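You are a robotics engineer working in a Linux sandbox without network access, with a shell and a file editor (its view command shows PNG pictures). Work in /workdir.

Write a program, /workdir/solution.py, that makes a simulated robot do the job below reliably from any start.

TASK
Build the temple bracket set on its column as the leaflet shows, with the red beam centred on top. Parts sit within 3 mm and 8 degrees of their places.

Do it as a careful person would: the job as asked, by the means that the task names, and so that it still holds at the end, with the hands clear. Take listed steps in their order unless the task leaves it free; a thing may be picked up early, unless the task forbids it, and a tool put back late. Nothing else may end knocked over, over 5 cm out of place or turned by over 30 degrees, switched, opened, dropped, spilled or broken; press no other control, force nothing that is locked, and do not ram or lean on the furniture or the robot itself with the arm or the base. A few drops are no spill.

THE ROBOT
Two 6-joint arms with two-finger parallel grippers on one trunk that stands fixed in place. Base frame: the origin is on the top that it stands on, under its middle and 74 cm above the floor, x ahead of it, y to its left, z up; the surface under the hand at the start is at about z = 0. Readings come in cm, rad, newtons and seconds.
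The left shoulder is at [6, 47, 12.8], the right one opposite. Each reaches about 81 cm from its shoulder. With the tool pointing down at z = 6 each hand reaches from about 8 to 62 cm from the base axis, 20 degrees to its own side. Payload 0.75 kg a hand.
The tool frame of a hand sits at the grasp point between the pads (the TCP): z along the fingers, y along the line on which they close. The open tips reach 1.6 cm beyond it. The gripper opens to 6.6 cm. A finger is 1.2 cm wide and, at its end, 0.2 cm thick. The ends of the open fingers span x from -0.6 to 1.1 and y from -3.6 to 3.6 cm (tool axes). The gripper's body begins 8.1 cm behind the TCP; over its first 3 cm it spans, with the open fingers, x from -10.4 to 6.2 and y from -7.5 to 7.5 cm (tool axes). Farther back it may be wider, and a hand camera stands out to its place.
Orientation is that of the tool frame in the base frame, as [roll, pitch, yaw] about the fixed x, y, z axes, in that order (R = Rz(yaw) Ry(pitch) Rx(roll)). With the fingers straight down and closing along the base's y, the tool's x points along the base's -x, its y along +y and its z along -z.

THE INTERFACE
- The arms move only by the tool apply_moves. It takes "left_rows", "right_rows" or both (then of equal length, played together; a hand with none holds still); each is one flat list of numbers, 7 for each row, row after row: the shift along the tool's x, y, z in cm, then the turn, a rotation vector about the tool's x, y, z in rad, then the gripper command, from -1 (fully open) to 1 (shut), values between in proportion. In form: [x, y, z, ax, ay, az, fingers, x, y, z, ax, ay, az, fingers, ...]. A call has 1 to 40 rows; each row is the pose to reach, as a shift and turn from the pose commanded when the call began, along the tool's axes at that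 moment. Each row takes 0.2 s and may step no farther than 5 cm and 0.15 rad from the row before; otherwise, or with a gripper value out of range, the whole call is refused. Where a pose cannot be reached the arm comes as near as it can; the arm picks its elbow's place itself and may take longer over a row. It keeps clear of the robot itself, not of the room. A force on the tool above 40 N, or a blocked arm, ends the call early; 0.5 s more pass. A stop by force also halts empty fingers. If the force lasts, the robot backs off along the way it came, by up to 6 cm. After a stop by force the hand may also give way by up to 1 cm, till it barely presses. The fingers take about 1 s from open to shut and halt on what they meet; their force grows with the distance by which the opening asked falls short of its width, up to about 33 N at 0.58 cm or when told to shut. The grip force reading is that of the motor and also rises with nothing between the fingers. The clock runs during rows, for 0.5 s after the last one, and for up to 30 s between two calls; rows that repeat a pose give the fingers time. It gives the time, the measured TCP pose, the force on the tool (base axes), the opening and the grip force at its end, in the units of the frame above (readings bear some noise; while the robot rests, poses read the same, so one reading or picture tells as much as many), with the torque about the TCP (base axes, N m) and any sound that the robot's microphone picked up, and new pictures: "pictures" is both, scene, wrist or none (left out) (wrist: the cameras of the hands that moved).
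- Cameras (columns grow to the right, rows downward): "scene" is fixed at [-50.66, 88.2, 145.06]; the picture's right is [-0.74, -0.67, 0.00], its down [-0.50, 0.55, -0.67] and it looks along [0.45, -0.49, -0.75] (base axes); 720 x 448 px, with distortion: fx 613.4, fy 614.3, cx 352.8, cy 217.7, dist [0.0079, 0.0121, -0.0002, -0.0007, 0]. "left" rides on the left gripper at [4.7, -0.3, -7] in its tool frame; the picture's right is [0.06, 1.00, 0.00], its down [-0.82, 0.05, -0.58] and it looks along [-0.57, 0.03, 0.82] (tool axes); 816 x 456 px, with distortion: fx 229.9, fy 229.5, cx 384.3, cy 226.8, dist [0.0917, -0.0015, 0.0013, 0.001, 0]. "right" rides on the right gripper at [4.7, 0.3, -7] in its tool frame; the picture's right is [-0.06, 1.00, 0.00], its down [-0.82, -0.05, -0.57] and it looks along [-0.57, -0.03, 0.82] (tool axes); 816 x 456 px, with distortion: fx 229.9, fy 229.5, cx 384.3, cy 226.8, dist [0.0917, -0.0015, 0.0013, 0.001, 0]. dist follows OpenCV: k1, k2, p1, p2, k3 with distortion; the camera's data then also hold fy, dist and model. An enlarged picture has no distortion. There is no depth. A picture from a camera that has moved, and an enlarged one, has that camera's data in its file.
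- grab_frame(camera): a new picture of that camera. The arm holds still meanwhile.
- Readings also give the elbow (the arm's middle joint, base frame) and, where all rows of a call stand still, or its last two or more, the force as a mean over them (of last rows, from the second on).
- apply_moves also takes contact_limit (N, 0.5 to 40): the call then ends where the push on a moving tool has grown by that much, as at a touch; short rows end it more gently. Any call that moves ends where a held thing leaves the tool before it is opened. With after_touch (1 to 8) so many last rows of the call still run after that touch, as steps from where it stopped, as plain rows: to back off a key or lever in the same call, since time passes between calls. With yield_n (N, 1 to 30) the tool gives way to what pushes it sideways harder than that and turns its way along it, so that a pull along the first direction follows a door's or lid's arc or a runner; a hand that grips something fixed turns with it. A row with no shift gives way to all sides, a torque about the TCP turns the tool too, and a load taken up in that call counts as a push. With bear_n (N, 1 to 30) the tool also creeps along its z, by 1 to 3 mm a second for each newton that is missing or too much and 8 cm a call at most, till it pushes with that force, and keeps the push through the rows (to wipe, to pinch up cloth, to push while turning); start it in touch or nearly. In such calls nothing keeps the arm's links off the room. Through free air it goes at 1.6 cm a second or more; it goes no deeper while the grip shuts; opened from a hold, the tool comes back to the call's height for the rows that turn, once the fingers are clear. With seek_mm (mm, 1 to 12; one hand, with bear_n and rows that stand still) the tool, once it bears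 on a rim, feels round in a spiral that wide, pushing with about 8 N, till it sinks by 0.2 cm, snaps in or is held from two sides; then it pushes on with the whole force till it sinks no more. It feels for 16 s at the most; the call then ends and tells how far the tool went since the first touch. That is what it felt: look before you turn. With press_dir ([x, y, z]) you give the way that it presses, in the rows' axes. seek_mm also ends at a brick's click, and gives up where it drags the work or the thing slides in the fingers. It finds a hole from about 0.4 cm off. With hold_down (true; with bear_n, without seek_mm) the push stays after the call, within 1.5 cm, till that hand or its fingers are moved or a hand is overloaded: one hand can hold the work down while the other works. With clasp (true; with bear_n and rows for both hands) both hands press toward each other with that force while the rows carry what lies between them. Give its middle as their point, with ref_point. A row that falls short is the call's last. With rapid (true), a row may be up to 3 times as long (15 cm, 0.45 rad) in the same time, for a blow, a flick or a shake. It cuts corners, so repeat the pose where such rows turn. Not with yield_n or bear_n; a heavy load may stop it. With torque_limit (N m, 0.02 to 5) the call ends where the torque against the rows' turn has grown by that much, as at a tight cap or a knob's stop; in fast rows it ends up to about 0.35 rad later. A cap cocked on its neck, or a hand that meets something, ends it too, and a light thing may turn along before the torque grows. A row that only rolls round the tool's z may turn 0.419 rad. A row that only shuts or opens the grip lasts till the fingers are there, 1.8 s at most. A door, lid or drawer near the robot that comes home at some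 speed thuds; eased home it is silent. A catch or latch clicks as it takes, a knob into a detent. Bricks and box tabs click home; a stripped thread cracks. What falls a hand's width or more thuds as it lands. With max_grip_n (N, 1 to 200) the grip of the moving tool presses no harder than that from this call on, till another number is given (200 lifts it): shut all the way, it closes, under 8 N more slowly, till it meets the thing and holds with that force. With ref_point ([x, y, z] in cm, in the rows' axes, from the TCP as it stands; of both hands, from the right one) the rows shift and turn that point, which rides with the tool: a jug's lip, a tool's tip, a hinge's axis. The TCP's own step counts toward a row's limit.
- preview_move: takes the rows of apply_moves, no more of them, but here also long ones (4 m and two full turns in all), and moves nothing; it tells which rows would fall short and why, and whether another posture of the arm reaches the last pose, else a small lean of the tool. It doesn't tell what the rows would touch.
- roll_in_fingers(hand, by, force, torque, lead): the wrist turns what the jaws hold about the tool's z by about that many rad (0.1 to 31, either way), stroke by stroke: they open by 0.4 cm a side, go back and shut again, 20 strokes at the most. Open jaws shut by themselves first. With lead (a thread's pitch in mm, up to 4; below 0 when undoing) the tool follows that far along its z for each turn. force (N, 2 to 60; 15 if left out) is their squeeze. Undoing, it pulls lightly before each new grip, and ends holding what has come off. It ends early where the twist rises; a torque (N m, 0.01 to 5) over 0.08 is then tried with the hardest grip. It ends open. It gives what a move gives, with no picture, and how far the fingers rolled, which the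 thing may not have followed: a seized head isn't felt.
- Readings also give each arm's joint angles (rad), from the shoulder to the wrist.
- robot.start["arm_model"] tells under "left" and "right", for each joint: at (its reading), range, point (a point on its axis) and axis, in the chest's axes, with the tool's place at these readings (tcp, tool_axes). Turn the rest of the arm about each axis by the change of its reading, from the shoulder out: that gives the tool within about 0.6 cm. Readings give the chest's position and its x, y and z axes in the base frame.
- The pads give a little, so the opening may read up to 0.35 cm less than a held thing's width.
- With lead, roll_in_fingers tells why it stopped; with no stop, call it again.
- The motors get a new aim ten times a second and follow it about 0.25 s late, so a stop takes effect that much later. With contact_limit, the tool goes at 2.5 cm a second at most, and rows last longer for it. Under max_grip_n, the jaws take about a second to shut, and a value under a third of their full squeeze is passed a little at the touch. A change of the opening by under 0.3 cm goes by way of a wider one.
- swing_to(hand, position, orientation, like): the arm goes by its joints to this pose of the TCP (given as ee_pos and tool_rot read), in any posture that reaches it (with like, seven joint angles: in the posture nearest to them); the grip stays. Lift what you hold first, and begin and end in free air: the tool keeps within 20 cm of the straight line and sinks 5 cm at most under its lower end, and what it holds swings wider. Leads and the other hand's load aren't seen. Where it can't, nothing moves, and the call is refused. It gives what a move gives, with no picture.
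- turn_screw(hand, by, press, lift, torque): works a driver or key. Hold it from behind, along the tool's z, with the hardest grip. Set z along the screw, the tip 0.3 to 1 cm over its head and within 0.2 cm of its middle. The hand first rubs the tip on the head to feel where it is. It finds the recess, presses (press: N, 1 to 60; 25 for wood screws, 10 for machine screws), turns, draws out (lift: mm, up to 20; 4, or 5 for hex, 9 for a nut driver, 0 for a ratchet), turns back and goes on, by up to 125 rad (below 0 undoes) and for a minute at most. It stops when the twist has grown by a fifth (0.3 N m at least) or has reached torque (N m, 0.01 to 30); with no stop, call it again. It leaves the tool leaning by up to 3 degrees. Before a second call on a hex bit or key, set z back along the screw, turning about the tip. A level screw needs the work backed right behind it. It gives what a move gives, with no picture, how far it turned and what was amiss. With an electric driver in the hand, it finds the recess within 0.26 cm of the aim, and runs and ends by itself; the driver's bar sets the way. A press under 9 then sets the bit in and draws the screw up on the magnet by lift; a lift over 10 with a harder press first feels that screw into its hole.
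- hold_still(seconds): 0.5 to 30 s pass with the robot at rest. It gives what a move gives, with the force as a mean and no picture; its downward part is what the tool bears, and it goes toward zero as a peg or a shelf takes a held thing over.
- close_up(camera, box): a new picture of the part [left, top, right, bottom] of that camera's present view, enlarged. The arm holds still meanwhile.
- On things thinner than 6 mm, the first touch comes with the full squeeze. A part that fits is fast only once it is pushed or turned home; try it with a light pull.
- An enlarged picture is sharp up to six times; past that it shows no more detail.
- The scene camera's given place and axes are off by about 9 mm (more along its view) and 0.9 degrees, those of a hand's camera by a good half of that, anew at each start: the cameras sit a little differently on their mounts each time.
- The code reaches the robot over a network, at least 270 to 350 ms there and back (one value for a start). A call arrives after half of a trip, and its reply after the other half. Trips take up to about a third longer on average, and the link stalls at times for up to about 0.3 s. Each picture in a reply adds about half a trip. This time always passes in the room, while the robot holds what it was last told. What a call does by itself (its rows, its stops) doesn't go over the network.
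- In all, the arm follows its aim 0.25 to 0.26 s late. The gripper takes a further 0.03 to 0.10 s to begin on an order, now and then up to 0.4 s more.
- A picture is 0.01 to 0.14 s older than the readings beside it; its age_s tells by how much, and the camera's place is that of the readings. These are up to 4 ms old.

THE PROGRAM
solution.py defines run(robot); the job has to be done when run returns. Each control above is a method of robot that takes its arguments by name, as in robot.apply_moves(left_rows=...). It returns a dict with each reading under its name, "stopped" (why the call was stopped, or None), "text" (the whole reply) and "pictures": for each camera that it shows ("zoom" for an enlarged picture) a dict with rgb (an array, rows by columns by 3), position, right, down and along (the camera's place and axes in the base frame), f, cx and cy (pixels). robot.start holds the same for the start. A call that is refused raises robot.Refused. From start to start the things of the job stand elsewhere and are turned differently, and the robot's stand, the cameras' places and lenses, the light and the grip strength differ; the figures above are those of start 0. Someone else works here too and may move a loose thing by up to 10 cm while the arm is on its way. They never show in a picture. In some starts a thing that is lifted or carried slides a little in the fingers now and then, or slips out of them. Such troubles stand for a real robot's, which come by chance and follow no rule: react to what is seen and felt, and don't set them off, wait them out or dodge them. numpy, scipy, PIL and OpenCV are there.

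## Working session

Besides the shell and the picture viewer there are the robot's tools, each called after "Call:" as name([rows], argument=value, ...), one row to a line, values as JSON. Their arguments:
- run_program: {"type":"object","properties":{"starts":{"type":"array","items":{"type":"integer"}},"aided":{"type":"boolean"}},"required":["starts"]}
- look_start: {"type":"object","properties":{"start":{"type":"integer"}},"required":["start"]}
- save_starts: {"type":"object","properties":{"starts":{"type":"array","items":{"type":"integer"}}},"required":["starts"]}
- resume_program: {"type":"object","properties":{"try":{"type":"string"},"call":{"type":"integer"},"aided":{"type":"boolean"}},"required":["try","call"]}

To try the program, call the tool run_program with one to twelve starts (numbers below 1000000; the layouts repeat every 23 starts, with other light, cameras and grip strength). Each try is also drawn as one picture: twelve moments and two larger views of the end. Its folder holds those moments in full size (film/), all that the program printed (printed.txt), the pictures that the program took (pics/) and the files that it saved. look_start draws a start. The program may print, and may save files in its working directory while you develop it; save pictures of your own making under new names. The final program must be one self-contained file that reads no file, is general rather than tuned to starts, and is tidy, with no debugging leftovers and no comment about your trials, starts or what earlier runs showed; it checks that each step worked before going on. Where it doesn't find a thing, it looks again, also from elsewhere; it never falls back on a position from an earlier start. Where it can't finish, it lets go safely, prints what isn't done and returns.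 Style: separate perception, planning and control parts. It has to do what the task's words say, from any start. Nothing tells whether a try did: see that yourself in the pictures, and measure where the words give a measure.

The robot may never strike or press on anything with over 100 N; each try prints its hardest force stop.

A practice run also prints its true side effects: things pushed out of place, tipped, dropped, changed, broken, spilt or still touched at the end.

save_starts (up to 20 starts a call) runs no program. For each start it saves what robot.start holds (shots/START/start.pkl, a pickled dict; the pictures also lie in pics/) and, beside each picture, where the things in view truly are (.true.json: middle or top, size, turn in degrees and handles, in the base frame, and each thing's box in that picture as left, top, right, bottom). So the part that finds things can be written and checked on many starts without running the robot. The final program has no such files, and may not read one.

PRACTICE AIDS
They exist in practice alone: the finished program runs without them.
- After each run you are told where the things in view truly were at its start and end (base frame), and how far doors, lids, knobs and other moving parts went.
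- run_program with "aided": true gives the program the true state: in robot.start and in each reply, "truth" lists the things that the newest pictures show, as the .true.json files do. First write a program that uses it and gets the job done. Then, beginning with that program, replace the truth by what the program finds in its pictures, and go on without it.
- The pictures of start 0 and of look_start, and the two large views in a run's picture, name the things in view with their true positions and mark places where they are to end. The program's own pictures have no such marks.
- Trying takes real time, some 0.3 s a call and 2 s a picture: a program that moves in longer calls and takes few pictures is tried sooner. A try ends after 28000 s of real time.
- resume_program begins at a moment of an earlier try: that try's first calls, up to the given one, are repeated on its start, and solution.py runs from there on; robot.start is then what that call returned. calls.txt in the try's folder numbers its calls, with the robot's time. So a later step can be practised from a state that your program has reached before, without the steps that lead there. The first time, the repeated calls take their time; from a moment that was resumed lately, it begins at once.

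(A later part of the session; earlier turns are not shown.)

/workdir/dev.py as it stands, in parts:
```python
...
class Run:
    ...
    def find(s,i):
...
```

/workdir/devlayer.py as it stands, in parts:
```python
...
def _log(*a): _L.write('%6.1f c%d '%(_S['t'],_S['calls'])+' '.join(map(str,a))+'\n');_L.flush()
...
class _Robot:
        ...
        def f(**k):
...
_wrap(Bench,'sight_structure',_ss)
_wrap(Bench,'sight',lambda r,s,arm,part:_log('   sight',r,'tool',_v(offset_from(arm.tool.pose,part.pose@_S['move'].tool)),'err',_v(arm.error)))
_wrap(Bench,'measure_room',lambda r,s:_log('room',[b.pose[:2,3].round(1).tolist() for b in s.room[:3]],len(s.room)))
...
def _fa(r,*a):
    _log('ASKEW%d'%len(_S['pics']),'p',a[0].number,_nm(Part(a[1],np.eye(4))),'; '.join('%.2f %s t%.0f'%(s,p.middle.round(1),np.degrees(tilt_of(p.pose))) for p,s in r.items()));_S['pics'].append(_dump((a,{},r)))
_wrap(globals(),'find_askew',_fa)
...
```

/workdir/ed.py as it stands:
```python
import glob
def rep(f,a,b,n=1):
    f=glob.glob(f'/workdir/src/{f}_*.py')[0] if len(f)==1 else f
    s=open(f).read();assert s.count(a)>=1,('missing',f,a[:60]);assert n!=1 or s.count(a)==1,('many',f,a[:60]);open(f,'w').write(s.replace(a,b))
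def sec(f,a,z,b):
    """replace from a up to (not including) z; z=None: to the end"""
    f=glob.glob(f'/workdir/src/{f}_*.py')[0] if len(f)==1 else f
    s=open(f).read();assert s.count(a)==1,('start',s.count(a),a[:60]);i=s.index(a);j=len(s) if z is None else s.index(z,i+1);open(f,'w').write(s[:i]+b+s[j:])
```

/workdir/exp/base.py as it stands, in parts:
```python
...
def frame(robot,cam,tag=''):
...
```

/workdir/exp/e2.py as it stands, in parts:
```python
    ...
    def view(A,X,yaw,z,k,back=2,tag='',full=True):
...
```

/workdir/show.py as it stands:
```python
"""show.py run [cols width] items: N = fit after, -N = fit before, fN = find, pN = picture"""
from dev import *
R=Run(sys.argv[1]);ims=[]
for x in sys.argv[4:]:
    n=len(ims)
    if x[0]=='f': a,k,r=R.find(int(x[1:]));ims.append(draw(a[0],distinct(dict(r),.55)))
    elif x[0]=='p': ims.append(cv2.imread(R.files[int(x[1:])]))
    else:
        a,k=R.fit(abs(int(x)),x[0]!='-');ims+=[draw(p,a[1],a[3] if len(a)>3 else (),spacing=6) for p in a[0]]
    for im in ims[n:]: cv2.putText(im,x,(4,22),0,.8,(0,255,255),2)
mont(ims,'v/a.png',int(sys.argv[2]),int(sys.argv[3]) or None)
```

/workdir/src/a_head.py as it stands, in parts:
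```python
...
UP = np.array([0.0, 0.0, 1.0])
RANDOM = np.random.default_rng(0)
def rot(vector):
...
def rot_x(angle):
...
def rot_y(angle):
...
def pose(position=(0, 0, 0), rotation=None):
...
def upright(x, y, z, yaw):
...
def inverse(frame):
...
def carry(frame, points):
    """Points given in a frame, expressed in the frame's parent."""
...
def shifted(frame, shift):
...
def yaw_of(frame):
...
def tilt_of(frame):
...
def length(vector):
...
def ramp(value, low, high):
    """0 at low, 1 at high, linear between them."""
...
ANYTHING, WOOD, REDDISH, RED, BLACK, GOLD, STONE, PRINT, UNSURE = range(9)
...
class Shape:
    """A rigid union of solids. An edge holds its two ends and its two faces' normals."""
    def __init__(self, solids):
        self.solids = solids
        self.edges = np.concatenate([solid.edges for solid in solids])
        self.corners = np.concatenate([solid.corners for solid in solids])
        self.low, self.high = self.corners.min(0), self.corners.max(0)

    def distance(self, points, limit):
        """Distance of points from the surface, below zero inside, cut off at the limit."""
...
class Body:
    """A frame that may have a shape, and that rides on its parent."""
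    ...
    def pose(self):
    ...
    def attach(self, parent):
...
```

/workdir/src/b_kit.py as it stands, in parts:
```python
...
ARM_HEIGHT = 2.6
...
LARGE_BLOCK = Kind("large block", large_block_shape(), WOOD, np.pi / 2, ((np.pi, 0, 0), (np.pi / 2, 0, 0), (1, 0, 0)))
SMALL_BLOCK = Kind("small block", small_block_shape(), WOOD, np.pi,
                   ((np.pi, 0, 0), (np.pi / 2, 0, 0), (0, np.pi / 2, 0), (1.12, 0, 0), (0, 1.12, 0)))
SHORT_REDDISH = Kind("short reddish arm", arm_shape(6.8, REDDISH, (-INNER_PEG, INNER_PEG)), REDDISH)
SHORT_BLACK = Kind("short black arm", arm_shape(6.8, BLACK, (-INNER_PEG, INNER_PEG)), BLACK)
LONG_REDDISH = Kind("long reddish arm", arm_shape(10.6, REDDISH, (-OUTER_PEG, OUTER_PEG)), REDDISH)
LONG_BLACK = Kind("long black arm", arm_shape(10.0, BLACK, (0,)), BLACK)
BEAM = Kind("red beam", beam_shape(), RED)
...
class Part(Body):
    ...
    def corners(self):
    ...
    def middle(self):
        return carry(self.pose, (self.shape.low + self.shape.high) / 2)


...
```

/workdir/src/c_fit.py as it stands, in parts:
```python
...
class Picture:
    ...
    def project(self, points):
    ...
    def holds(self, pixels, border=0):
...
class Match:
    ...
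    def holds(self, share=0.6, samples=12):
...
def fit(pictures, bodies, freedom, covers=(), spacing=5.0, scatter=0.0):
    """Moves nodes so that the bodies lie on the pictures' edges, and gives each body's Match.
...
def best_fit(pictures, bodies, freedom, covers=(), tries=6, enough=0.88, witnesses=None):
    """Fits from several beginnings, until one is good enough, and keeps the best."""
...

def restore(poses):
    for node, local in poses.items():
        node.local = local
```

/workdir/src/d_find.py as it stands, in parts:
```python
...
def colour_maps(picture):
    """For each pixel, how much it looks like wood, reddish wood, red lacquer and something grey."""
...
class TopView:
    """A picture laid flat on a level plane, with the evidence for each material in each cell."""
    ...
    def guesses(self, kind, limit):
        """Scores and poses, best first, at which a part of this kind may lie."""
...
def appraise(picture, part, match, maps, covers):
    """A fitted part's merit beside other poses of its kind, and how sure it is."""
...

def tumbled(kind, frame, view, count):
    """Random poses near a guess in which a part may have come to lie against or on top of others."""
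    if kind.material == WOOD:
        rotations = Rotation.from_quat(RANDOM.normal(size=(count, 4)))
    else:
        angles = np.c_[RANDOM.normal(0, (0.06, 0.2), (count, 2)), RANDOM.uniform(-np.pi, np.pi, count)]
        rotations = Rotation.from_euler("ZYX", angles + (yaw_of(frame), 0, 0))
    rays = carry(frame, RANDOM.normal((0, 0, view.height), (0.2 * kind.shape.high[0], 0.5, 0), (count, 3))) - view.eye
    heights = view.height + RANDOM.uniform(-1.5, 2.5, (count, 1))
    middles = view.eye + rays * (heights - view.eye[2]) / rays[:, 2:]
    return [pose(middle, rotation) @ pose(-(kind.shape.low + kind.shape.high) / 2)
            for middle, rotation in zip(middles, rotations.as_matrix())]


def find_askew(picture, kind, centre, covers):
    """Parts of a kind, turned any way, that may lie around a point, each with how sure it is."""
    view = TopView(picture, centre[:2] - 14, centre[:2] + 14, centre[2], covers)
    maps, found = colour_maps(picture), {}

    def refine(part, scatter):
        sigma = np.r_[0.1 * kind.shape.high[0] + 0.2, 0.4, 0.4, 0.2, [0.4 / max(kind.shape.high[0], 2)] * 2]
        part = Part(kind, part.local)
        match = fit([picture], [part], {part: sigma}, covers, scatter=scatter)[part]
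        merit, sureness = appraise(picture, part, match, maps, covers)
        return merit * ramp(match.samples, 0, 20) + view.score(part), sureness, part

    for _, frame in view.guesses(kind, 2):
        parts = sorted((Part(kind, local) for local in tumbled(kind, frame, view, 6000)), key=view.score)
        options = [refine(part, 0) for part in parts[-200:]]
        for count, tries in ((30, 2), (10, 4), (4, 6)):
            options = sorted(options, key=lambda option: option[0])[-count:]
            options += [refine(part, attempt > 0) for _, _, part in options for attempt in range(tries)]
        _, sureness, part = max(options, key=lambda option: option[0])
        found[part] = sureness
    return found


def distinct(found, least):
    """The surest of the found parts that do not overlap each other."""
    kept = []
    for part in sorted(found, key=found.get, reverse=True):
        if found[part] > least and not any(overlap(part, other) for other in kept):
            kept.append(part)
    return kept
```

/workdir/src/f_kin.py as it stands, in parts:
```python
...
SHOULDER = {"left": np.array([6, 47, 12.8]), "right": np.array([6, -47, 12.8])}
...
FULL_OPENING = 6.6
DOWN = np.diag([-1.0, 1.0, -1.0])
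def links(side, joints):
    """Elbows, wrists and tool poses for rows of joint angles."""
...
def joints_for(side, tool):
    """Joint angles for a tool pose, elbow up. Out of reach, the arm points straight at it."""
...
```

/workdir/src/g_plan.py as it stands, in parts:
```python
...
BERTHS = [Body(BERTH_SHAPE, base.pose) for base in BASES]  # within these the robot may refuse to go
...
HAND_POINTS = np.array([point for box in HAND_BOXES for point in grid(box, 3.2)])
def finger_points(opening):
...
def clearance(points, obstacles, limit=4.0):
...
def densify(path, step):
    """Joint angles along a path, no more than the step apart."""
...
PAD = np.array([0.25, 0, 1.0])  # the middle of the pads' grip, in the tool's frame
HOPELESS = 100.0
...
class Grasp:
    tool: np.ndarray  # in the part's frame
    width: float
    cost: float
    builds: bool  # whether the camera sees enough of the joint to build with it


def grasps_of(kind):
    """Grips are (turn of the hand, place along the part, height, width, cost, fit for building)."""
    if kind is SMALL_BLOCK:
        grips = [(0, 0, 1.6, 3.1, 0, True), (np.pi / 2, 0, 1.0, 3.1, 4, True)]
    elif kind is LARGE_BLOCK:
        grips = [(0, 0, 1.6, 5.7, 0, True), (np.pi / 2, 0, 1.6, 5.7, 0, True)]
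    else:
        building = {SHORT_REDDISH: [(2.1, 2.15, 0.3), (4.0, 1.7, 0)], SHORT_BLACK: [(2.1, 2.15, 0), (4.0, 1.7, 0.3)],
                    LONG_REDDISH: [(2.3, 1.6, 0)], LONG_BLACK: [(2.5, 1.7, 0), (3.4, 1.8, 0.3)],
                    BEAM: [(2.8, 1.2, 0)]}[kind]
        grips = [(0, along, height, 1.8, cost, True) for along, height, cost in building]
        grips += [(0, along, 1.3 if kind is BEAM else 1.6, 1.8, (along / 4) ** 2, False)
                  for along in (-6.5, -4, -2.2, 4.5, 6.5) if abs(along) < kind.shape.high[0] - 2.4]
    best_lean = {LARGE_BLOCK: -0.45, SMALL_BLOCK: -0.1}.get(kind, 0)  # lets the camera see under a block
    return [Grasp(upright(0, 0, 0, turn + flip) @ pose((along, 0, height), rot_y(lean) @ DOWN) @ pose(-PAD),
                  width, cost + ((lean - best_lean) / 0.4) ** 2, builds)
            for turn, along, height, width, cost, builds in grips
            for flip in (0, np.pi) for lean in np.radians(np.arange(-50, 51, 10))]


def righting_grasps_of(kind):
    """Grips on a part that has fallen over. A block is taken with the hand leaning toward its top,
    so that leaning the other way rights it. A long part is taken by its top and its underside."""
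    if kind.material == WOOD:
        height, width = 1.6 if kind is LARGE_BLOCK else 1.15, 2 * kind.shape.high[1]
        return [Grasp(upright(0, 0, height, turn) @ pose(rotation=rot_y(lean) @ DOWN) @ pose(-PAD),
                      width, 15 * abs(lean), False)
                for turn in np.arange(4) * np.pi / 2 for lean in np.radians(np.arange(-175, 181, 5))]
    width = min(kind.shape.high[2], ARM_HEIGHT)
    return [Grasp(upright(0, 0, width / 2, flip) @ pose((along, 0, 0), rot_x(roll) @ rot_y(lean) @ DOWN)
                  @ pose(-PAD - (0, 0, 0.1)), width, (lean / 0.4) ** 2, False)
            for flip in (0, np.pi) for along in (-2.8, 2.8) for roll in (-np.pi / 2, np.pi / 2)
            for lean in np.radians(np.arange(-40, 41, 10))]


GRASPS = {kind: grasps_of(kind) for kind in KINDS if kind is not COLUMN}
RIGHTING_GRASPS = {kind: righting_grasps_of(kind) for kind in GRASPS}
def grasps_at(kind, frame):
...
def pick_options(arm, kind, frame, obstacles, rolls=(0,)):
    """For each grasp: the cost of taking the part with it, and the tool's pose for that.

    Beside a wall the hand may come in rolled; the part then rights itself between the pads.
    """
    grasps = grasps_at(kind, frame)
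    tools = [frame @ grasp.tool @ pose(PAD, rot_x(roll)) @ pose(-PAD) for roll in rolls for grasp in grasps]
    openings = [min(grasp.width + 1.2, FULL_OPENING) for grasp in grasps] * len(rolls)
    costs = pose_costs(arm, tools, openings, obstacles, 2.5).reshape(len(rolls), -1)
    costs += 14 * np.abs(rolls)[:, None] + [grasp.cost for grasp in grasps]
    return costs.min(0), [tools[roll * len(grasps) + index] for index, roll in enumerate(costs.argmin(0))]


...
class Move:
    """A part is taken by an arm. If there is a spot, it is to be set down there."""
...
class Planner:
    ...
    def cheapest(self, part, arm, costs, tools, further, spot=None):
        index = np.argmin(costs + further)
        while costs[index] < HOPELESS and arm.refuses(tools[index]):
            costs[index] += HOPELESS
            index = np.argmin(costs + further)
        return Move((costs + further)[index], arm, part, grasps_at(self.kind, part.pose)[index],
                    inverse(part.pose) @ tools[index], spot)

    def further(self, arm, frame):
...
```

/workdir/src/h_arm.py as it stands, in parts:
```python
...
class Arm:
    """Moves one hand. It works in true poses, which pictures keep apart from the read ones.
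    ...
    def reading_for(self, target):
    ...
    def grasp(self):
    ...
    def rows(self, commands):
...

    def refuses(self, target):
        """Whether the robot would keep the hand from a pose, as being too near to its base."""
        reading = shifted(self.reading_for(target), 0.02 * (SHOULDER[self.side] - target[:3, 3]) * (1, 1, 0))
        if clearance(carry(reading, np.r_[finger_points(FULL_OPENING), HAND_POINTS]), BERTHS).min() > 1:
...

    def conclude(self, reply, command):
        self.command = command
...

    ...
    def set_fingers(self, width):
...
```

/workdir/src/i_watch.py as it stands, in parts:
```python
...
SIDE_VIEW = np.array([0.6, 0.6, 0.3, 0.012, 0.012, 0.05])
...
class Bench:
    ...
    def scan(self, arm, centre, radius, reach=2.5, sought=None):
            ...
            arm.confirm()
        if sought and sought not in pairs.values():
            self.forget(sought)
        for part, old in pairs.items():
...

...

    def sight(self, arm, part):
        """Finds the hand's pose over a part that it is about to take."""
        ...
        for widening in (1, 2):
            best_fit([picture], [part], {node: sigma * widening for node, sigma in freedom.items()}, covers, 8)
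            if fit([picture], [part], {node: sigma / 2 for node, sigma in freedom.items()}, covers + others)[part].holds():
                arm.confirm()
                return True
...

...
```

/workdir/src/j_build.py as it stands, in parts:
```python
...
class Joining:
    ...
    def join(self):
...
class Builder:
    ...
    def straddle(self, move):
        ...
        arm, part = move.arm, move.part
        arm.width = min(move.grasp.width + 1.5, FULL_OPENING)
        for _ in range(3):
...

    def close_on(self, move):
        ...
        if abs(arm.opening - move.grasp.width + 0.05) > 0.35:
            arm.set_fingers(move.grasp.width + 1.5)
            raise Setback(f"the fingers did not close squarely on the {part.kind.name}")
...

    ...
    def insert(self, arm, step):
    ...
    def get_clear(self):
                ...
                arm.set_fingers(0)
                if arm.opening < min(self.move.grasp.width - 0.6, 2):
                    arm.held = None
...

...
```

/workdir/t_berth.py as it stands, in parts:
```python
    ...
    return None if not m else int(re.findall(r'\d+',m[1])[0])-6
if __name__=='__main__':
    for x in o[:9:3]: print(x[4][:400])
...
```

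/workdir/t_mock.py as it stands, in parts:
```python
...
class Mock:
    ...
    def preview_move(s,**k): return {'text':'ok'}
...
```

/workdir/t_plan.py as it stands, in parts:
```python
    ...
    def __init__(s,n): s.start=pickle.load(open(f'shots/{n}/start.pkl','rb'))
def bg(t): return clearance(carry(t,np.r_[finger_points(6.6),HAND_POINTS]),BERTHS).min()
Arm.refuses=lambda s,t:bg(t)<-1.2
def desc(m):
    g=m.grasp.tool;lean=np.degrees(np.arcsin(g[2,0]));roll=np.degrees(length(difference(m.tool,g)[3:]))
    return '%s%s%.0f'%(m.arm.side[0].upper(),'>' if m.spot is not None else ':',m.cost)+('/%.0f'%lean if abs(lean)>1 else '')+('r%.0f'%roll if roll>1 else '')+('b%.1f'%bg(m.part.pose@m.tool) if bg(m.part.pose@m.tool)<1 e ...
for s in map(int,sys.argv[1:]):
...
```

```bash
cd /workdir; export OMP_NUM_THREADS=1 OPENBLAS_NUM_THREADS=1; cat > /tmp/e.py <<'E'
import sys;sys.path.insert(0,'/workdir')
from ed import *
rep('g','''    builds: bool  # whether the camera sees enough of the joint to build with it

''','''    builds: bool  # whether the camera sees enough of the joint to build with it

    @property
    def opening(self):
        """How far the fingers are open on their way around the part."""
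        return min(self.width + 1.4, FULL_OPENING)

''')
rep('g','openings = [min(grasp.width + 1.2, FULL_OPENING) for grasp in grasps] * len(rolls)','openings = [grasp.opening - 0.2 for grasp in grasps] * len(rolls)')
rep('g','''        index = np.argmin(costs + further)
        while costs[index] < HOPELESS and arm.refuses(tools[index]):
            costs[index] += HOPELESS
            index = np.argmin(costs + further)
        return Move((costs + further)[index], arm, part, grasps_at(self.kind, part.pose)[index],
                    inverse(part.pose) @ tools[index], spot)
''','''        grasps, index = grasps_at(self.kind, part.pose), np.argmin(costs + further)
        while costs[index] < HOPELESS and arm.refuses(tools[index], grasps[index].opening):
            costs[index] += HOPELESS
            index = np.argmin(costs + further)
        return Move((costs + further)[index], arm, part, grasps[index], inverse(part.pose) @ tools[index], spot)
''')
sec('g','def grasps_of(kind):','def righting_grasps_of','''def grasps_of(kind):
    """Grips are (turn of the hand, place between the pads, width, cost, fit for building)."""
    if kind is SMALL_BLOCK:
        by_one_ear = [(0, (0, aside, 2.15), 0.59, 10, False) for aside in (-1.255, 1.255)]
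        grips = [(0, (0, 0, 1.6), 3.1, 0, True), (np.pi / 2, (0, 0, 1), 3.1, 4, True)] + by_one_ear
    elif kind is LARGE_BLOCK:
        grips = [(turn, (0, 0, 1.6), 5.7, 0, True) for turn in (0, np.pi / 2)]
    else:
        building = {SHORT_REDDISH: [(2.1, 2.15, 0.3), (4.0, 1.7, 0)], SHORT_BLACK: [(2.1, 2.15, 0), (4.0, 1.7, 0.3)],
                    LONG_REDDISH: [(2.3, 1.6, 0)], LONG_BLACK: [(2.5, 1.7, 0), (3.4, 1.8, 0.3)],
                    BEAM: [(2.8, 1.2, 0)]}[kind]
        grips = [(0, (along, 0, height), 1.8, cost, True) for along, height, cost in building]
        grips += [(0, (along, 0, 1.3 if kind is BEAM else 1.6), 1.8, (along / 4) ** 2, False)
                  for along in (-6.5, -4, -2.2, 4.5, 6.5) if abs(along) < kind.shape.high[0] - 2.4]
    best_lean = {LARGE_BLOCK: -0.45, SMALL_BLOCK: -0.1}.get(kind, 0)  # lets the camera see under a block
    return [Grasp(upright(0, 0, 0, turn + flip) @ pose(place, rot_y(lean) @ DOWN) @ pose(-PAD),
                  width, cost + ((lean - best_lean) / 0.4) ** 2, builds)
            for turn, place, width, cost, builds in grips
            for flip in (0, np.pi) for lean in np.radians(np.arange(-50, 51, 10))]


''')
sec('h','    def refuses(self, target):','    def conclude','''    def refuses(self, target, opening):
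        """Whether the robot would keep the hand, opened so far, from a pose as being too near to its base."""
        reading = shifted(self.reading_for(target), 0.03 * (SHOULDER[self.side] - target[:3, 3]) * (1, 1, 0))
        if clearance(carry(reading, np.r_[finger_points(opening), HAND_POINTS]), BERTHS).min() > 1:
            return False
        if self.width != opening:
            self.set_fingers(opening)
        path = densify(np.array([self.joints, joints_for(self.side, reading)]), 0.3)
        return "fall short" in self.robot.preview_move(**self.rows(links(self.side, path)[2]))["text"]

''')
rep('j','arm.width = min(move.grasp.width + 1.5, FULL_OPENING)','arm.set_fingers(move.grasp.opening)')
rep('j','arm.set_fingers(move.grasp.width + 1.5)','arm.set_fingers(move.grasp.opening)')
rep('j','min(self.move.grasp.width - 0.6, 2)','min(0.6 * self.move.grasp.width, 2)')
rep('i','''        if sought and sought not in pairs.values():
''','''        if sought and sought not in pairs.values() and (parts or not self.sight(arm, sought, 0.8)):
''')
rep('i','def sight(self, arm, part):','def sight(self, arm, part, share=0.6):')
rep('i','''            best_fit([picture], [part], {node: sigma * widening for node, sigma in freedom.items()}, covers, 8)
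            if fit([picture], [part], {node: sigma / 2 for node, sigma in freedom.items()}, covers + others)[part].holds():
''','''            best_fit([picture], [part], scaled(freedom, widening), covers, 8 * widening ** 2)
            if fit([picture], [part], scaled(freedom, 0.5), covers + others)[part].holds(share):
''')
rep('c','''def restore(poses):''','''def scaled(freedom, factor):
    return {node: factor * sigma for node, sigma in freedom.items()}


def restore(poses):''')
rep('/workdir/t_plan.py','''def bg(t): return clearance(carry(t,np.r_[finger_points(6.6),HAND_POINTS]),BERTHS).min()
Arm.refuses=lambda s,t:bg(t)<-1.2''','''def bg(t,o=4.5): return clearance(carry(t,np.r_[finger_points(o),HAND_POINTS]),BERTHS).min()
Arm.refuses=lambda s,t,o:bg(t,o)<-.4''')
rep('/workdir/t_plan.py',"+('e' if","+('EAR' if m.grasp.width<1 else '')+('e' if")
rep('/workdir/devlayer.py',"lambda r,s,arm,part:_log('   sight'","lambda r,s,arm,part,*a:_log('   sight'")
E
python3 /tmp/e.py; (python3 t_plan.py 0 1 2 3 4 5 6 7 8 9 10 11 > o1.txt &  python3 t_plan.py 12 13 14 15 16 17 18 19 20 21 22 > o2.txt; wait); cat o1.txt o2.txt | sed 's/ | /|/g'
```

```text
0 4s L:0/-30|L:4/30|L:2/20|R:6|R:9/-10|R:10/-10|R:10/-10|L>3 R:0|L:2/30|R:10/-20|R:11/10|L:5/-30|R:0 |
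1 7s R:0/-20|R:0|L>7r10 R:0|R:2/-20|R:3/-10|R:10/-10|R:10/-10|L>3 R:0|L>3 R:0|R:10/-10|R:10|R:7/-20r10b0.1|R:0 |
2 3s R:0/-20|R:0|R:1/10|R:3|R:4/30|R:8/-10|R:8/-10|R:3/40|R:0|R:10/-10|R:11/-20b0.8|R:1/20|R:0 |
3 8s R:0/-20|L:1/20|R:0|R:2/-20|R:2|R:7/-10|R:10/-20|L:2/20|R:10/30r10|R:10/-20|R:10|R>14/-10b-0.1EAR L:0/-20|R:0/10 |
4 11s R:0/-30|L>5/20 R:0|L>4 R:0|R:3/-20|R:4/-20|R:7/-10|R:10/-10|L>3/10 R:0/10|R:0|R:10/-10|R:16/-30b-0.2|R>16b-0.0e R:0/-20|R:0 |
5 4s R:0/-20|L:4/30|R:0|R:2/-20|R:7/-30|R:10/-10|R:10/-10|L:4/40|L>4/-10 R:0|R:10/-10|R:10/-10|R:0/-20|R:3/30 |
6 7s R:0/-20|R:4/-40|R:5/30|R:4/-20|R:7/-10|R:8/-10|R:10/-10|L>3 R:0|L>3 R:0|R:10/-10|R:14/20b0.7|L>3/-10 R:0/-10|R:0/-10 |
7 3s R:0/-30|R:0|L>3 R:0|R:4/-20|R:8/-10|R:9/-10|R:10/-10|R:0|R:1/-10|R:10/-10|R:10/-10|R:1/10|R:0 |
8 3s R:0/-20|R:1/10|L:2/10|R:8/-30|R:15/-40|R:10/-10|R:13/-40|L>4/-10 R:1/20|L:1/20|R:11/-30|R:11/10b0.9|R:12/40|R:2/20 |
9 11s R:0/-20|R:1/10|L:2/20|R:4/-30|R:4/-20|R:8/-30|R:10/-20|L>4 R:1/20|L:7/-30|R:11/-30|R>20/-10 R:17/-40|R:1/10|R:3/30 |
10 7s R:0/-20|R:0/-10|L>3 R:0|R:3/-20|R:4/-10|R:6|R:8|R:4/40|L>4 R:0|R:10/-10|R:10/-10|R>20/-10r10b-1.0EAR R:0/-10|R:3/-20 |
11 4s R:0/-20|R:2/20|L:2/-20|R:10/-10|R:10/-10|R:10/-10|R:10/-10|R:5/30|L:2/-30|R:10/-10|R:10/-20|R:5/-30r10|R:0 |
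12 5s R:0/-20|L:0/10|L:2|R:3/-20|R:7/-10|R:10/-10|R:10/-10|L:1/20|R:1/20|R:10/-10|R:10/-10|R:12/-20r19|R:1/20 |
13 4s R:0/-20|R:2/20|L:1/10|R:6/-10|R:10/-10|R:10/-10|R:10|L:4/-20|R:1|R:10/-10|R:10/-10|R:1/20|R:0 |
14 7s L:1/-40|L>3 R:0|L:4/30|R:6/-10|R:6|R:10/-10|R:10/-10|L>3 R:0|R:2/20|R:10|R:18/10r10|R:6/-30r10|R:0 |
15 7s R:0/-20|L:4/-40|L>3 R:0|R:5/-10|R:6/-10|R:7/-10|R:10/-10|L:3/-30|L>3 R:0|R:10/-10|R:10/-10|R>22/30b-0.7EAR L:0/-10|R:0/10 |
16 4s R:0/-20|L:2/20|R:0|R:3/-20|R:4|R:8/-10|R:10/-10|L:4/-40|L>4/-10 R:0/10|R:10/-10|R:12/30|R:5/10b-0.2|R:0 |
17 14s L:4/-20|L:1/10|L:6/-40|R:6/-10|R:8/-10|R:10|R:10/-10|L:3/40|L>5/-10 R:1/-10|R:10/-20|R:12/-30|R:17/30e|R:2/-20 |
18 5s R:0/-20|R:0/-10|R:3/30|R:4|R:7/-10|R:10/-10|R:10/-10|L>4/-10 R:0|L>4/-10 R:0|R:10/-20|R:11/-20|R:5/-20r10|R:0/-10 |
19 8s L>4/-20 R:0/-20|R:0|R:1/-10|R:4|R:4/-10|R:5/10r10|R:7/-10|L>3 R:0|L>3 R:0|R:8/-10|L:15/-50r10|R:10r19b0.9|R:0 |
20 4s R:0/-20|R:2/20|R:1/10|R:4|R:6|R:9/-10|R:9/-10|R:3/10r10|L>9/10r19 R:0|R:10/-10|R:10|R:3/30|R:0 |
21 3s R:0/-20|L:5/40|R:2/20|R:3/-20|R:6/-10|R:6/-20|R:10/-10|L>3 R:0|L>3 R:0/10|R:10/-10|R:11/-30|R:1/20|R:2/20 |
22 5s R:0/-20|R:0|L>3 R:0|R:4/-20|R:10/-10|R:10/-10|R:11/-30|L>3 R:0/10|L>7/30 R:0/10|R:11/-20|R:10/10|R:3/-40|R:1/20 |
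```

```bash
cd /workdir; export OMP_NUM_THREADS=1 OPENBLAS_NUM_THREADS=1; cat t_slips.py; python3 t_slips.py | cut -c1-170; cat exp/drops.py; grep ASKEW runs/026_start40/log.txt | head -3
```

```text
import glob,re,sys
for d in sorted(glob.glob('runs/0*')):
    try: L=open(d+'/log.txt').read().split('\n')
    except: continue
    t0=None;n=0;last=''
    for l in L:
        w=l.split()
        if len(w)<3: continue
        if w[2]=='opening': t0=float(w[0]);n+=1
        if w[2]=='TAKE': last=' '.join(w[2:5]);t0=None
        if w[2] in('INSERT','SETDOWN','LINEUP'): last+=' '+w[2]
        if w[2]=='REPLY' and 'left the' in l: print(d[5:],'grasp#',n+(t0 is None),last[:50],'dt',None if t0 is None else round(float(w[0])-t0,1),re.search(r'row \d+',l).group(0), l[l.index('['):][:60])
    if n: print('   ',d[5:],n,end=';')
    010_start13 1;    010_start2 4;    011_start13 10;    011_start2 10;012_start0 grasp# 13 TAKE right sb INSERT dt 1.5 row 1 []
    012_start0 14;012_start13 grasp# 3 TAKE left sba INSERT dt 1.2 row 1 []
    012_start13 16;    012_start19 10;012_start20 grasp# 7 TAKE right sb INSERT dt 3.2 row 12 []
012_start20 grasp# 10 TAKE left lba SETDOWN dt 1.2 row 2 []
    012_start20 12;    012_start3 11;    012_start8 3;    015_start20 15;    015_start3 13;    015_start8 19;    017_start0 13;    017_start10 12;    017_start13 14;    0
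017_start19 grasp# 16 TAKE right lba INSERT dt 2.5 row 8 []
    017_start19 16;    017_start3 13;    024_start0 14;    024_start13 13;    024_start19 16;024_start5 grasp# 1 TAKE right lb INSERT dt 2.8 row 9 []
    024_start5 1;025_start24 grasp# 7 TAKE right sb INSERT dt 2.8 row 10 []
    025_start24 18;    025_start25 13;    025_start29 16;025_start30 grasp# 9 TAKE right lra INSERT dt 1.1 row 1 []
    025_start30 15;    025_start31 3;    025_start32 14;    025_start34 7;025_start37 grasp# 3 TAKE right sra INSERT dt 1.0 row 1 []
025_start37 grasp# 5 TAKE left sba INSERT dt 3.9 row 16 []
    025_start37 19;026_start27 grasp# 7 TAKE left sba SETDOWN dt 1.1 row 1 []
026_start27 grasp# 25 TAKE right sb INSERT dt 2.8 row 10 []
    026_start27 27;    026_start35 22;    026_start39 22;    026_start40 2;    026_start41 29;    026_start43 16;

_ins=Builder.insert;_done=set();_rng=np.random.default_rng()
def _insert(s,arm,step):
    n=STEPS.index(step)
    if n not in _done:
        _done.add(n)
        if _rng.random()<.4:
            def send(commands):
                del arm.send
                k=max(int(len(commands)*_rng.uniform(.3,1))-1,1);_log('DROP',n,k,len(commands))
                arm.send(commands[:k]);arm.width=arm.opening+.7;arm.send(commands[k:k+3]);raise Setback('dropped on purpose')
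            arm.send=send
    _ins(s,arm,step)
Builder.insert=_insert
 146.6 c85 ASKEW14 p 37 sra 0.24 [28.4 -2.7 13.9] t161; 0.28 [23.1 -4.8 16.5] t57
 297.8 c133 ASKEW37 p 60 sra 0.28 [27.5 -3.2 13.1] t161; 0.07 [21.4 -0.9 13.6] t104
 439.3 c179 ASKEW59 p 82 sra 0.08 [24.1 -0.2 14.5] t119; 0.36 [27.7 -2.8 12.2] t156
```

```bash
cd /workdir; export OMP_NUM_THREADS=1 OPENBLAS_NUM_THREADS=1; python3 lg.py 026_start40 DROP 24 t | cut -c1-110; python3 show.py 026_start40 3 420 p33 p35 p36 p37 p38 p39
```

```text
c74 DROP 2 11 13
c76 SETBACK dropped on purpose
c79 find9 p 32 rb .95 (39.7 -31.2 84 t0)
c80 find10 p 33 rb 1.00 (39.7 -31.2 84 t0); sb 1.00 (21.2 -33.3 108 t0); sb .97 (15.2 -18.7 52 t0); sb .95 (22
c81 find11 p 34 sb 1.00 (21.2 -33.3 107 t0); sb .97 (10.2 -5.4 24 t0); sb .97 (7.3 5.0 133 t0); lba .95 (36.0 
c82 find12 p 35 sb 1.00 (10.2 -5.4 23 t0); lba .98 (36.0 18.2 81 t0); sba .92 (25.6 21.4 94 t0); lra .87 (18.3
c82 LOOK [30.2 -4.3 14.4] ['sra']
c84 find13 p 36 lra .78 (17.6 -4.2 90 t0)
c85 ASKEW14 p 37 sra .24 [28.4 -2.7 13.9] t161; .28 [23.1 -4.8 16.5] t57
c85 LOOK [20. 24. 2.5] ['sra']
c88 find15 p 38 sba .98 (26.4 22.1 95 t0); lba .82 (37.0 19.1 82 t0)
c88 LOOK [42. 24. 2.5] ['sra']
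c90 find16 p 39 lba .87 (36.9 18.0 81 t0); sba .68 (26.8 21.2 92 t0)
c90 LOOK [20. 4. 2.5] ['sra']
c92 find17 p 40 sb 1.00 (7.8 4.9 134 t0); lra .97 (18.8 -3.6 91 t0); sb .91 (15.9 -18.6 53 t0); lba .85 (36.2 
c92 LOOK [42. 4. 2.5] ['sra']
c94 find18 p 41
c94 LOOK [ 20. -16. 2.5] ['sra']
c97 find19 p 42 sb 1.00 (15.5 -18.9 52 t0); sb .99 (22.7 -18.3 -112 t0); lra .91 (18.8 -3.7 89 t0); rb .79 (39
c97 LOOK [ 42. -16. 2.5] ['sra']
c99 find20 p 43 rb .78 (40.2 -31.1 84 t0)
c99 LOOK [ 20. -36. 2.5] ['sra']
c101 find21 p 44 sb .92 (24.6 -15.2 74 t0); sb .89 (11.8 -29.5 -7 t0); sb .84 (23.5 -31.4 108 t0)
c101 LOOK [ 42. -36. 2.5] ['sra']
```

View /workdir/v/a.png

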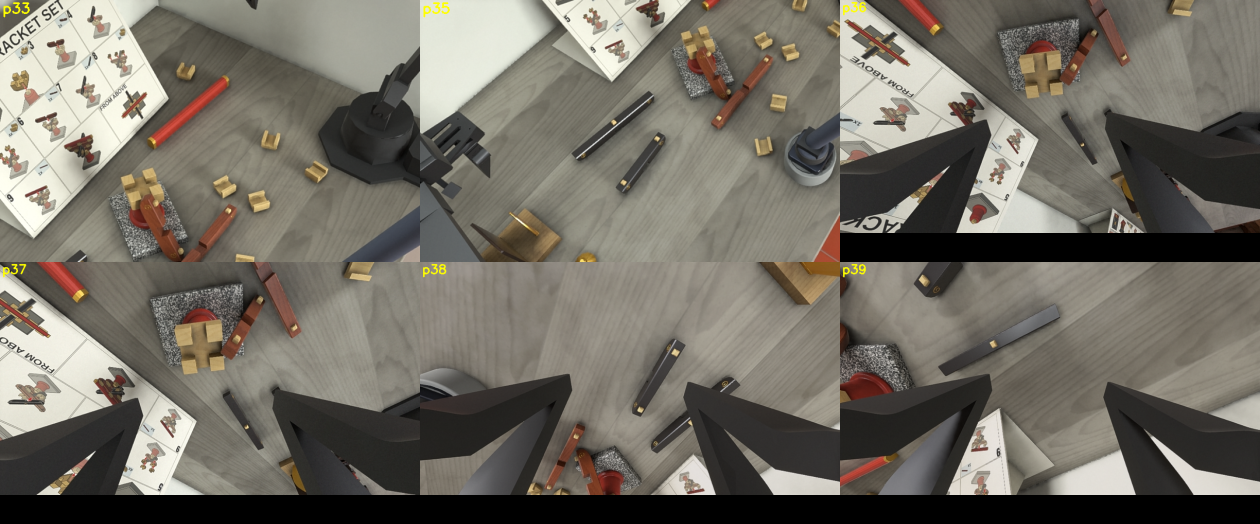

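```bash
cd /workdir; export OMP_NUM_THREADS=1 OPENBLAS_NUM_THREADS=1; cat > /tmp/e.py <<'E'
import sys;sys.path.insert(0,'/workdir')
from ed import *
sec('d','def tumbled(','def find_askew','''def tumbled(kind, frame, view, count):
    """Random poses near a guess in which a part may have come to lie against or on top of others."""
    half = kind.shape.high[0]
    heights = view.height + RANDOM.uniform(-1.5, 2.5, count)
    if kind.material == WOOD:
        rotations = Rotation.from_quat(RANDOM.normal(size=(count, 4)))
    else:
        on_end = RANDOM.random(count) < 0.4
        pitches = np.where(on_end, RANDOM.uniform(-1.2, 1.2, count), RANDOM.normal(0, 0.2, count))
        heights = np.where(on_end, half * np.abs(np.sin(pitches)) + RANDOM.uniform(0, 3, count), heights)
        sight = np.cross(frame[:3, 0], carry(frame, view.height * UP) - view.eye) @ frame[:3, :3]
        in_line = np.arcsin(np.clip(np.tan(pitches) * sight[2] / sight[1], -1, 1))  # keeps its direction in the picture
        yaws = yaw_of(frame) + in_line + RANDOM.normal(0, 0.06, count)
        rotations = Rotation.from_euler("ZYX", np.c_[yaws, pitches, RANDOM.uniform(-np.pi, np.pi, count)])
    rays = carry(frame, RANDOM.normal((0, 0, view.height), (0.2 * half, 0.5, 0), (count, 3))) - view.eye
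    middles = view.eye + rays * (heights[:, None] - view.eye[2]) / rays[:, 2:]
    return [pose(middle, rotation) @ pose(-(kind.shape.low + kind.shape.high) / 2)
            for middle, rotation in zip(middles, rotations.as_matrix())]


''')
rep('d','view, 6000))','view, 8000))')
sec('g','    width = min(kind.shape.high[2], ARM_HEIGHT)','GRASPS = {kind','''    height = min(kind.shape.high[2], ARM_HEIGHT)
    return [Grasp(upright(0, 0, height / 2, flip) @ pose((along, 0, 0), rot_x(roll) @ rot_y(lean) @ DOWN)
                  @ pose(-PAD - (0, 0, 0.1)), height if roll else 1.8, (lean / 0.4) ** 2, False)
            for flip in (0, np.pi) for along in (-2.8, 2.8) for roll in (-np.pi / 2, 0, np.pi / 2)
            for lean in np.radians(np.arange(-40, 41, 10))]


''')
rep('g','''so that leaning the other way rights it. A long part is taken by its top and its underside."""''','''so that leaning the other way rights it. A long part is taken by whichever faces stand upright."""''')
E
python3 /tmp/e.py; cat > t_askew3.py <<'E'
from dev import *
for name,ids in [('026_start40',(14,37,59,81)),('026_start27',(96,)),('026_start35',(19,))][int(sys.argv[1]):int(sys.argv[2])]:
    R=Run(name)
    for i in ids:
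        a,k,r=R.find(i)
        for rep in range(1 if len(ids)>1 else 2):
            t=time.process_time();f=find_askew(*a)
            print(name,i,'; '.join('%.2f %s t%.0f'%(s,p.middle.round(1),np.degrees(tilt_of(p.pose))) for p,s in f.items()),'%.0fs'%(time.process_time()-t),flush=True)
E
python3 t_askew3.py 0 1 & python3 t_askew3.py 1 3; wait
```

```text
026_start40 14 0.69 [24.3 -1.8  6.7] t114; 0.22 [23.  -3.8 14.3] t127 20s
026_start27 96 0.96 [26.4 -7.3  0.9] t91; 0.46 [ 31.9 -11.7   4.6] t126 24s
026_start40 37 0.54 [27.6  0.7  3.1] t154; 0.00 [19.3  1.5  7.9] t67 18s
026_start27 96 0.96 [26.4 -7.3  0.9] t91; 0.50 [ 31.  -11.3   5.6] t121 23s
026_start35 19 0.87 [ 28.3 -24.9   2.8] t156 10s
026_start40 59 0.19 [22.1  2.5  6.2] t108; 0.21 [27.5  0.   3.1] t106 20s
026_start35 19 0.87 [ 28.4 -24.9   2.7] t156 9s
026_start40 81 0.54 [26.2 -0.3  3. ] t17; 0.86 [26.2 -0.4  3.2] t142 21s
```

```bash
cd /workdir; export OMP_NUM_THREADS=1 OPENBLAS_NUM_THREADS=1; cat t_askew.py; cat t_askew2.py; grep -h "ASKEW" runs/026_start{27,35}/log.txt | cut -c1-150
```

```text
from dev import *
R=Run('024_start5');ims=[]
B=R.state(max(R.D['states']));b=B.bench
for i in (8,13,14,16):
    d=findargs(R,i);pic=d['picture'];t=time.time()
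    cov=list(d['covers'])+b.loose
    known=[c for c in cov if isinstance(c,Part)]
    node=pic.camera.parent or pic.camera
    if pic.camera.parent: print(overall(best_fit([pic],known,{node:np.repeat([.6,.03],3)},cov[:2],8).values()))
    c=b.built[0].pose[:3,3]+(0,-4,2.5)
    f=find_askew(pic,LARGE_BLOCK,c,cov)
    print(i,[(p.middle,p.pose[:3,2],round(np.degrees(yaw_of(p.pose))%90),round(s,2)) for p,s in f.items()],round(time.time()-t))
    im=draw(pic,list(f),cov);x0,y0=np.maximum(pic.project(c).astype(int)-(200,150),0);ims.append(im[y0:y0+300,x0:x0+400].copy())
mont(ims,'v/a.png',4,400)
from dev import *
import collections
cnt=collections.Counter()
for name in sys.argv[1:]:
  R=Run(name)
  for i in range(4,min(len(R.D['pics']),22)):
    d=findargs(R,i);pic=d['picture'];r=dict(R.find(i)[2])
    if pic.name=='scene': continue
    P=distinct(r,.7)
    for p in P:
        if p.kind is COLUMN or r[p]<.85 or share_in_view(pic,p,d['covers'])<1 or cnt[name,p.kind]>=(3 if p.kind is SMALL_BLOCK else 1) or length(p.middle-pic.camera.pose[:3,3])>33: continue
        cnt[name,p.kind]+=1;t=time.time()
        f=find_askew(pic,p.kind,p.middle+(1,1,1),list(d['covers'])+[q for q in P if q is not p])
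        if not f: print(name,i,p.kind.name,'none');continue
        q=min(f,key=lambda q:apart(q,p)-3*f[q]);o=offset_from(nearest_alike(p.kind,q.pose,p.pose),p.pose)
        print(name[4:],i,p.kind.name,o[:3].round(1),np.degrees(o[3:]).round(),[round(float(s),2) for s in f.values()],round(time.time()-t),flush=True)
1271.5 c781 ASKEW96 p 262 lba 0.96 [26.4 -7.3  0.9] t91; 0.47 [ 36.1 -12.3   1.1] t102
 147.8 c57 ASKEW19 p 26 lb 0.86 [ 28.4 -24.9   2.7] t156
 373.5 c203 ASKEW29 p 80 sba 
 690.8 c405 ASKEW46 p 152 sb 0.46 [43.1 39.2  1.9] t20; 0.43 [42.1 43.9  5. ] t108
 711.4 c409 ASKEW48 p 154 sb 
 719.2 c413 ASKEW50 p 156 sb 0.53 [37.  39.4  1.2] t2; 0.70 [41.7 39.2  5.3] t82
```

```bash
cd /workdir; export OMP_NUM_THREADS=1 OPENBLAS_NUM_THREADS=1; cat > /tmp/e.py <<'E'
import sys;sys.path.insert(0,'/workdir')
from ed import *
sec('d','def tumbled(','def distinct','''def tumbled(kind, frame, view, count):
    """Parts in random poses near a guess, as they may have come to lie against or on top of others."""
    half = kind.shape.high[0]
    heights = view.height + RANDOM.uniform(-1.5, 2.5, count)
    if kind.material == WOOD:
        rotations = Rotation.from_quat(RANDOM.normal(size=(count, 4)))
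    else:
        on_end = RANDOM.random(count) < 0.4
        pitches = np.where(on_end, RANDOM.uniform(-1.2, 1.2, count), RANDOM.normal(0, 0.2, count))
        heights = np.where(on_end, half * np.abs(np.sin(pitches)) + RANDOM.uniform(0, 3, count), heights)
        sight = np.cross(frame[:3, 0], carry(frame, view.height * UP) - view.eye) @ frame[:3, :3]
        in_line = np.arcsin(np.clip(np.tan(pitches) * sight[2] / sight[1], -1, 1))  # keeps its direction in the picture
        yaws = yaw_of(frame) + in_line + RANDOM.normal(0, 0.06, count)
        rotations = Rotation.from_euler("ZYX", np.c_[yaws, pitches, RANDOM.uniform(-np.pi, np.pi, count)])
    rays = carry(frame, RANDOM.normal((0, 0, view.height), (0.25 * half, 0.5, 0), (count, 3))) - view.eye
    middles = view.eye + rays * (heights[:, None] - view.eye[2]) / rays[:, 2:]
    return [Part(kind, pose(middle, rotation) @ pose(-kind.shape.middle))
            for middle, rotation in zip(middles, rotations.as_matrix())]


def jostled(part):
    """The part in a pose close by, and often rolled over, which hardly changes its outline."""
    half, middle = part.shape.high[0], part.shape.middle
    turn = rot(RANDOM.normal(0, 0.5 / half, 3)) @ rot_x(RANDOM.normal(0, RANDOM.choice((0.2, 3))))
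    return Part(part.kind, part.pose @ pose(middle + RANDOM.normal(0, (0.12 * half, 0.3, 0.3)), turn) @ pose(-middle))


def find_askew(pictures, kind, centre, covers):
    """Parts of a kind, turned any way, that may lie around a point, each with how sure it is.
    The first picture gives the guesses; the others tell how far from its camera they lie."""
    views = [TopView(picture, centre[:2] - 18, centre[:2] + 18, centre[2], covers) for picture in pictures]
    maps, found = colour_maps(pictures[0]), {}

    def score(part):
        return np.mean([view.score(part) for view in views])

    def refine(part, scatter):
        sigma = np.r_[0.1 * kind.shape.high[0] + 0.2, 0.4, 0.4, 0.2, [0.4 / max(kind.shape.high[0], 2)] * 2]
        part = Part(kind, part.local)
        match = fit(pictures, [part], {part: sigma}, covers, scatter=scatter)[part]
        merit, sureness = appraise(pictures[0], part, match, maps, covers)
        return merit * ramp(match.samples, 0, 20) + score(part), sureness, part

    for _, frame in views[0].guesses(kind, 2):
        parts = sorted(tumbled(kind, frame, views[0], 5000), key=score)
        for _ in range(3 * (kind.material != WOOD)):
            parts = sorted(parts[-200:] + [jostled(part) for part in parts[-200:] * 5], key=score)
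        options = [refine(part, 0) for part in parts[-200:]]
        for count, tries in ((30, 2), (10, 4), (4, 6)):
            options = sorted(options, key=lambda option: option[0])[-count:]
            options += [refine(part, attempt > 0) for _, _, part in options for attempt in range(tries)]
        _, sureness, part = max(options, key=lambda option: option[0])
        found[part] = sureness
    return found


''')
rep('a','''        self.low, self.high = self.corners.min(0), self.corners.max(0)
''','''        self.low, self.high = self.corners.min(0), self.corners.max(0)
        self.middle = (self.low + self.high) / 2
''')
rep('b','carry(self.pose, (self.shape.low + self.shape.high) / 2)','carry(self.pose, self.shape.middle)')
E
python3 /tmp/e.py; cat >> dev.py <<'E'
Shape.__getattr__=lambda s,n:(s.low+s.high)/2 if n=='middle' else object.__getattribute__(s,n)
E
cat > t_askew3.py <<'E'
from dev import *
def case(name,i):
    R=Run(name);(pic,kind,c,cov),k,r=R.find(i);known=[p for p in cov if isinstance(p,Part)]
    S=[R.find(j)[0][0] for j in range(max(i-14,0),i)];S=[s for s in S if s.name=='scene'][-4:]
    s=min(S,key=lambda s:length(s.project(c*(1,1,.3))-s.size/2));s.camera=Body(None,s.camera.pose);piv=Body(None,pose(c));s.camera.attach(piv)
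    near=[p for p in known if length((p.middle-c)[:2])<25]
    best_fit([s],near,{piv:SIDE_VIEW*1.5},(),20);fit([s],near,{piv:SIDE_VIEW/4})
    return [pic,s],kind,c,cov
if __name__=='__main__':
  ims=[]
  for name,ids in [('026_start40',(14,37,59,81)),('026_start27',(96,)),('026_start35',(19,))][int(sys.argv[1]):int(sys.argv[2])]:
    for i in ids:
        a=case(name,i)
        for rep in range(1 if len(ids)>1 else 2):
            t=time.process_time();f=find_askew(*a)
            print(name,i,'; '.join('%.2f %s t%.0f'%(s,p.middle.round(1),np.degrees(tilt_of(p.pose))) for p,s in f.items()),'%.0fs'%(time.process_time()-t),flush=True)
E
python3 t_askew3.py 0 1 & python3 t_askew3.py 1 3; wait
```

```text
026_start40 14 0.47 [19.1  3.1  5.9] t99; 0.86 [24.5 -1.5  6. ] t62 41s
026_start27 96 0.93 [26.4 -7.4  1.1] t90; 0.93 [26.4 -7.4  1. ] t90 49s
026_start40 37 0.24 [23.9  0.9 12.2] t132; 0.84 [24.7 -1.6  6.3] t63 41s
026_start27 96 0.93 [26.4 -7.4  1. ] t90; 0.93 [26.4 -7.4  1.1] t90 48s
026_start35 19 0.90 [ 28.3 -24.9   2.8] t156 14s
026_start35 19 0.90 [ 28.3 -24.9   2.8] t156 14s
026_start40 59 0.86 [24.9 -1.7  6.2] t63; 0.85 [24.9 -1.7  6.2] t63 41s
026_start40 81 0.85 [24.5 -1.6  5.9] t65; 0.17 [23.4  2.3 12.5] t137 40s
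```

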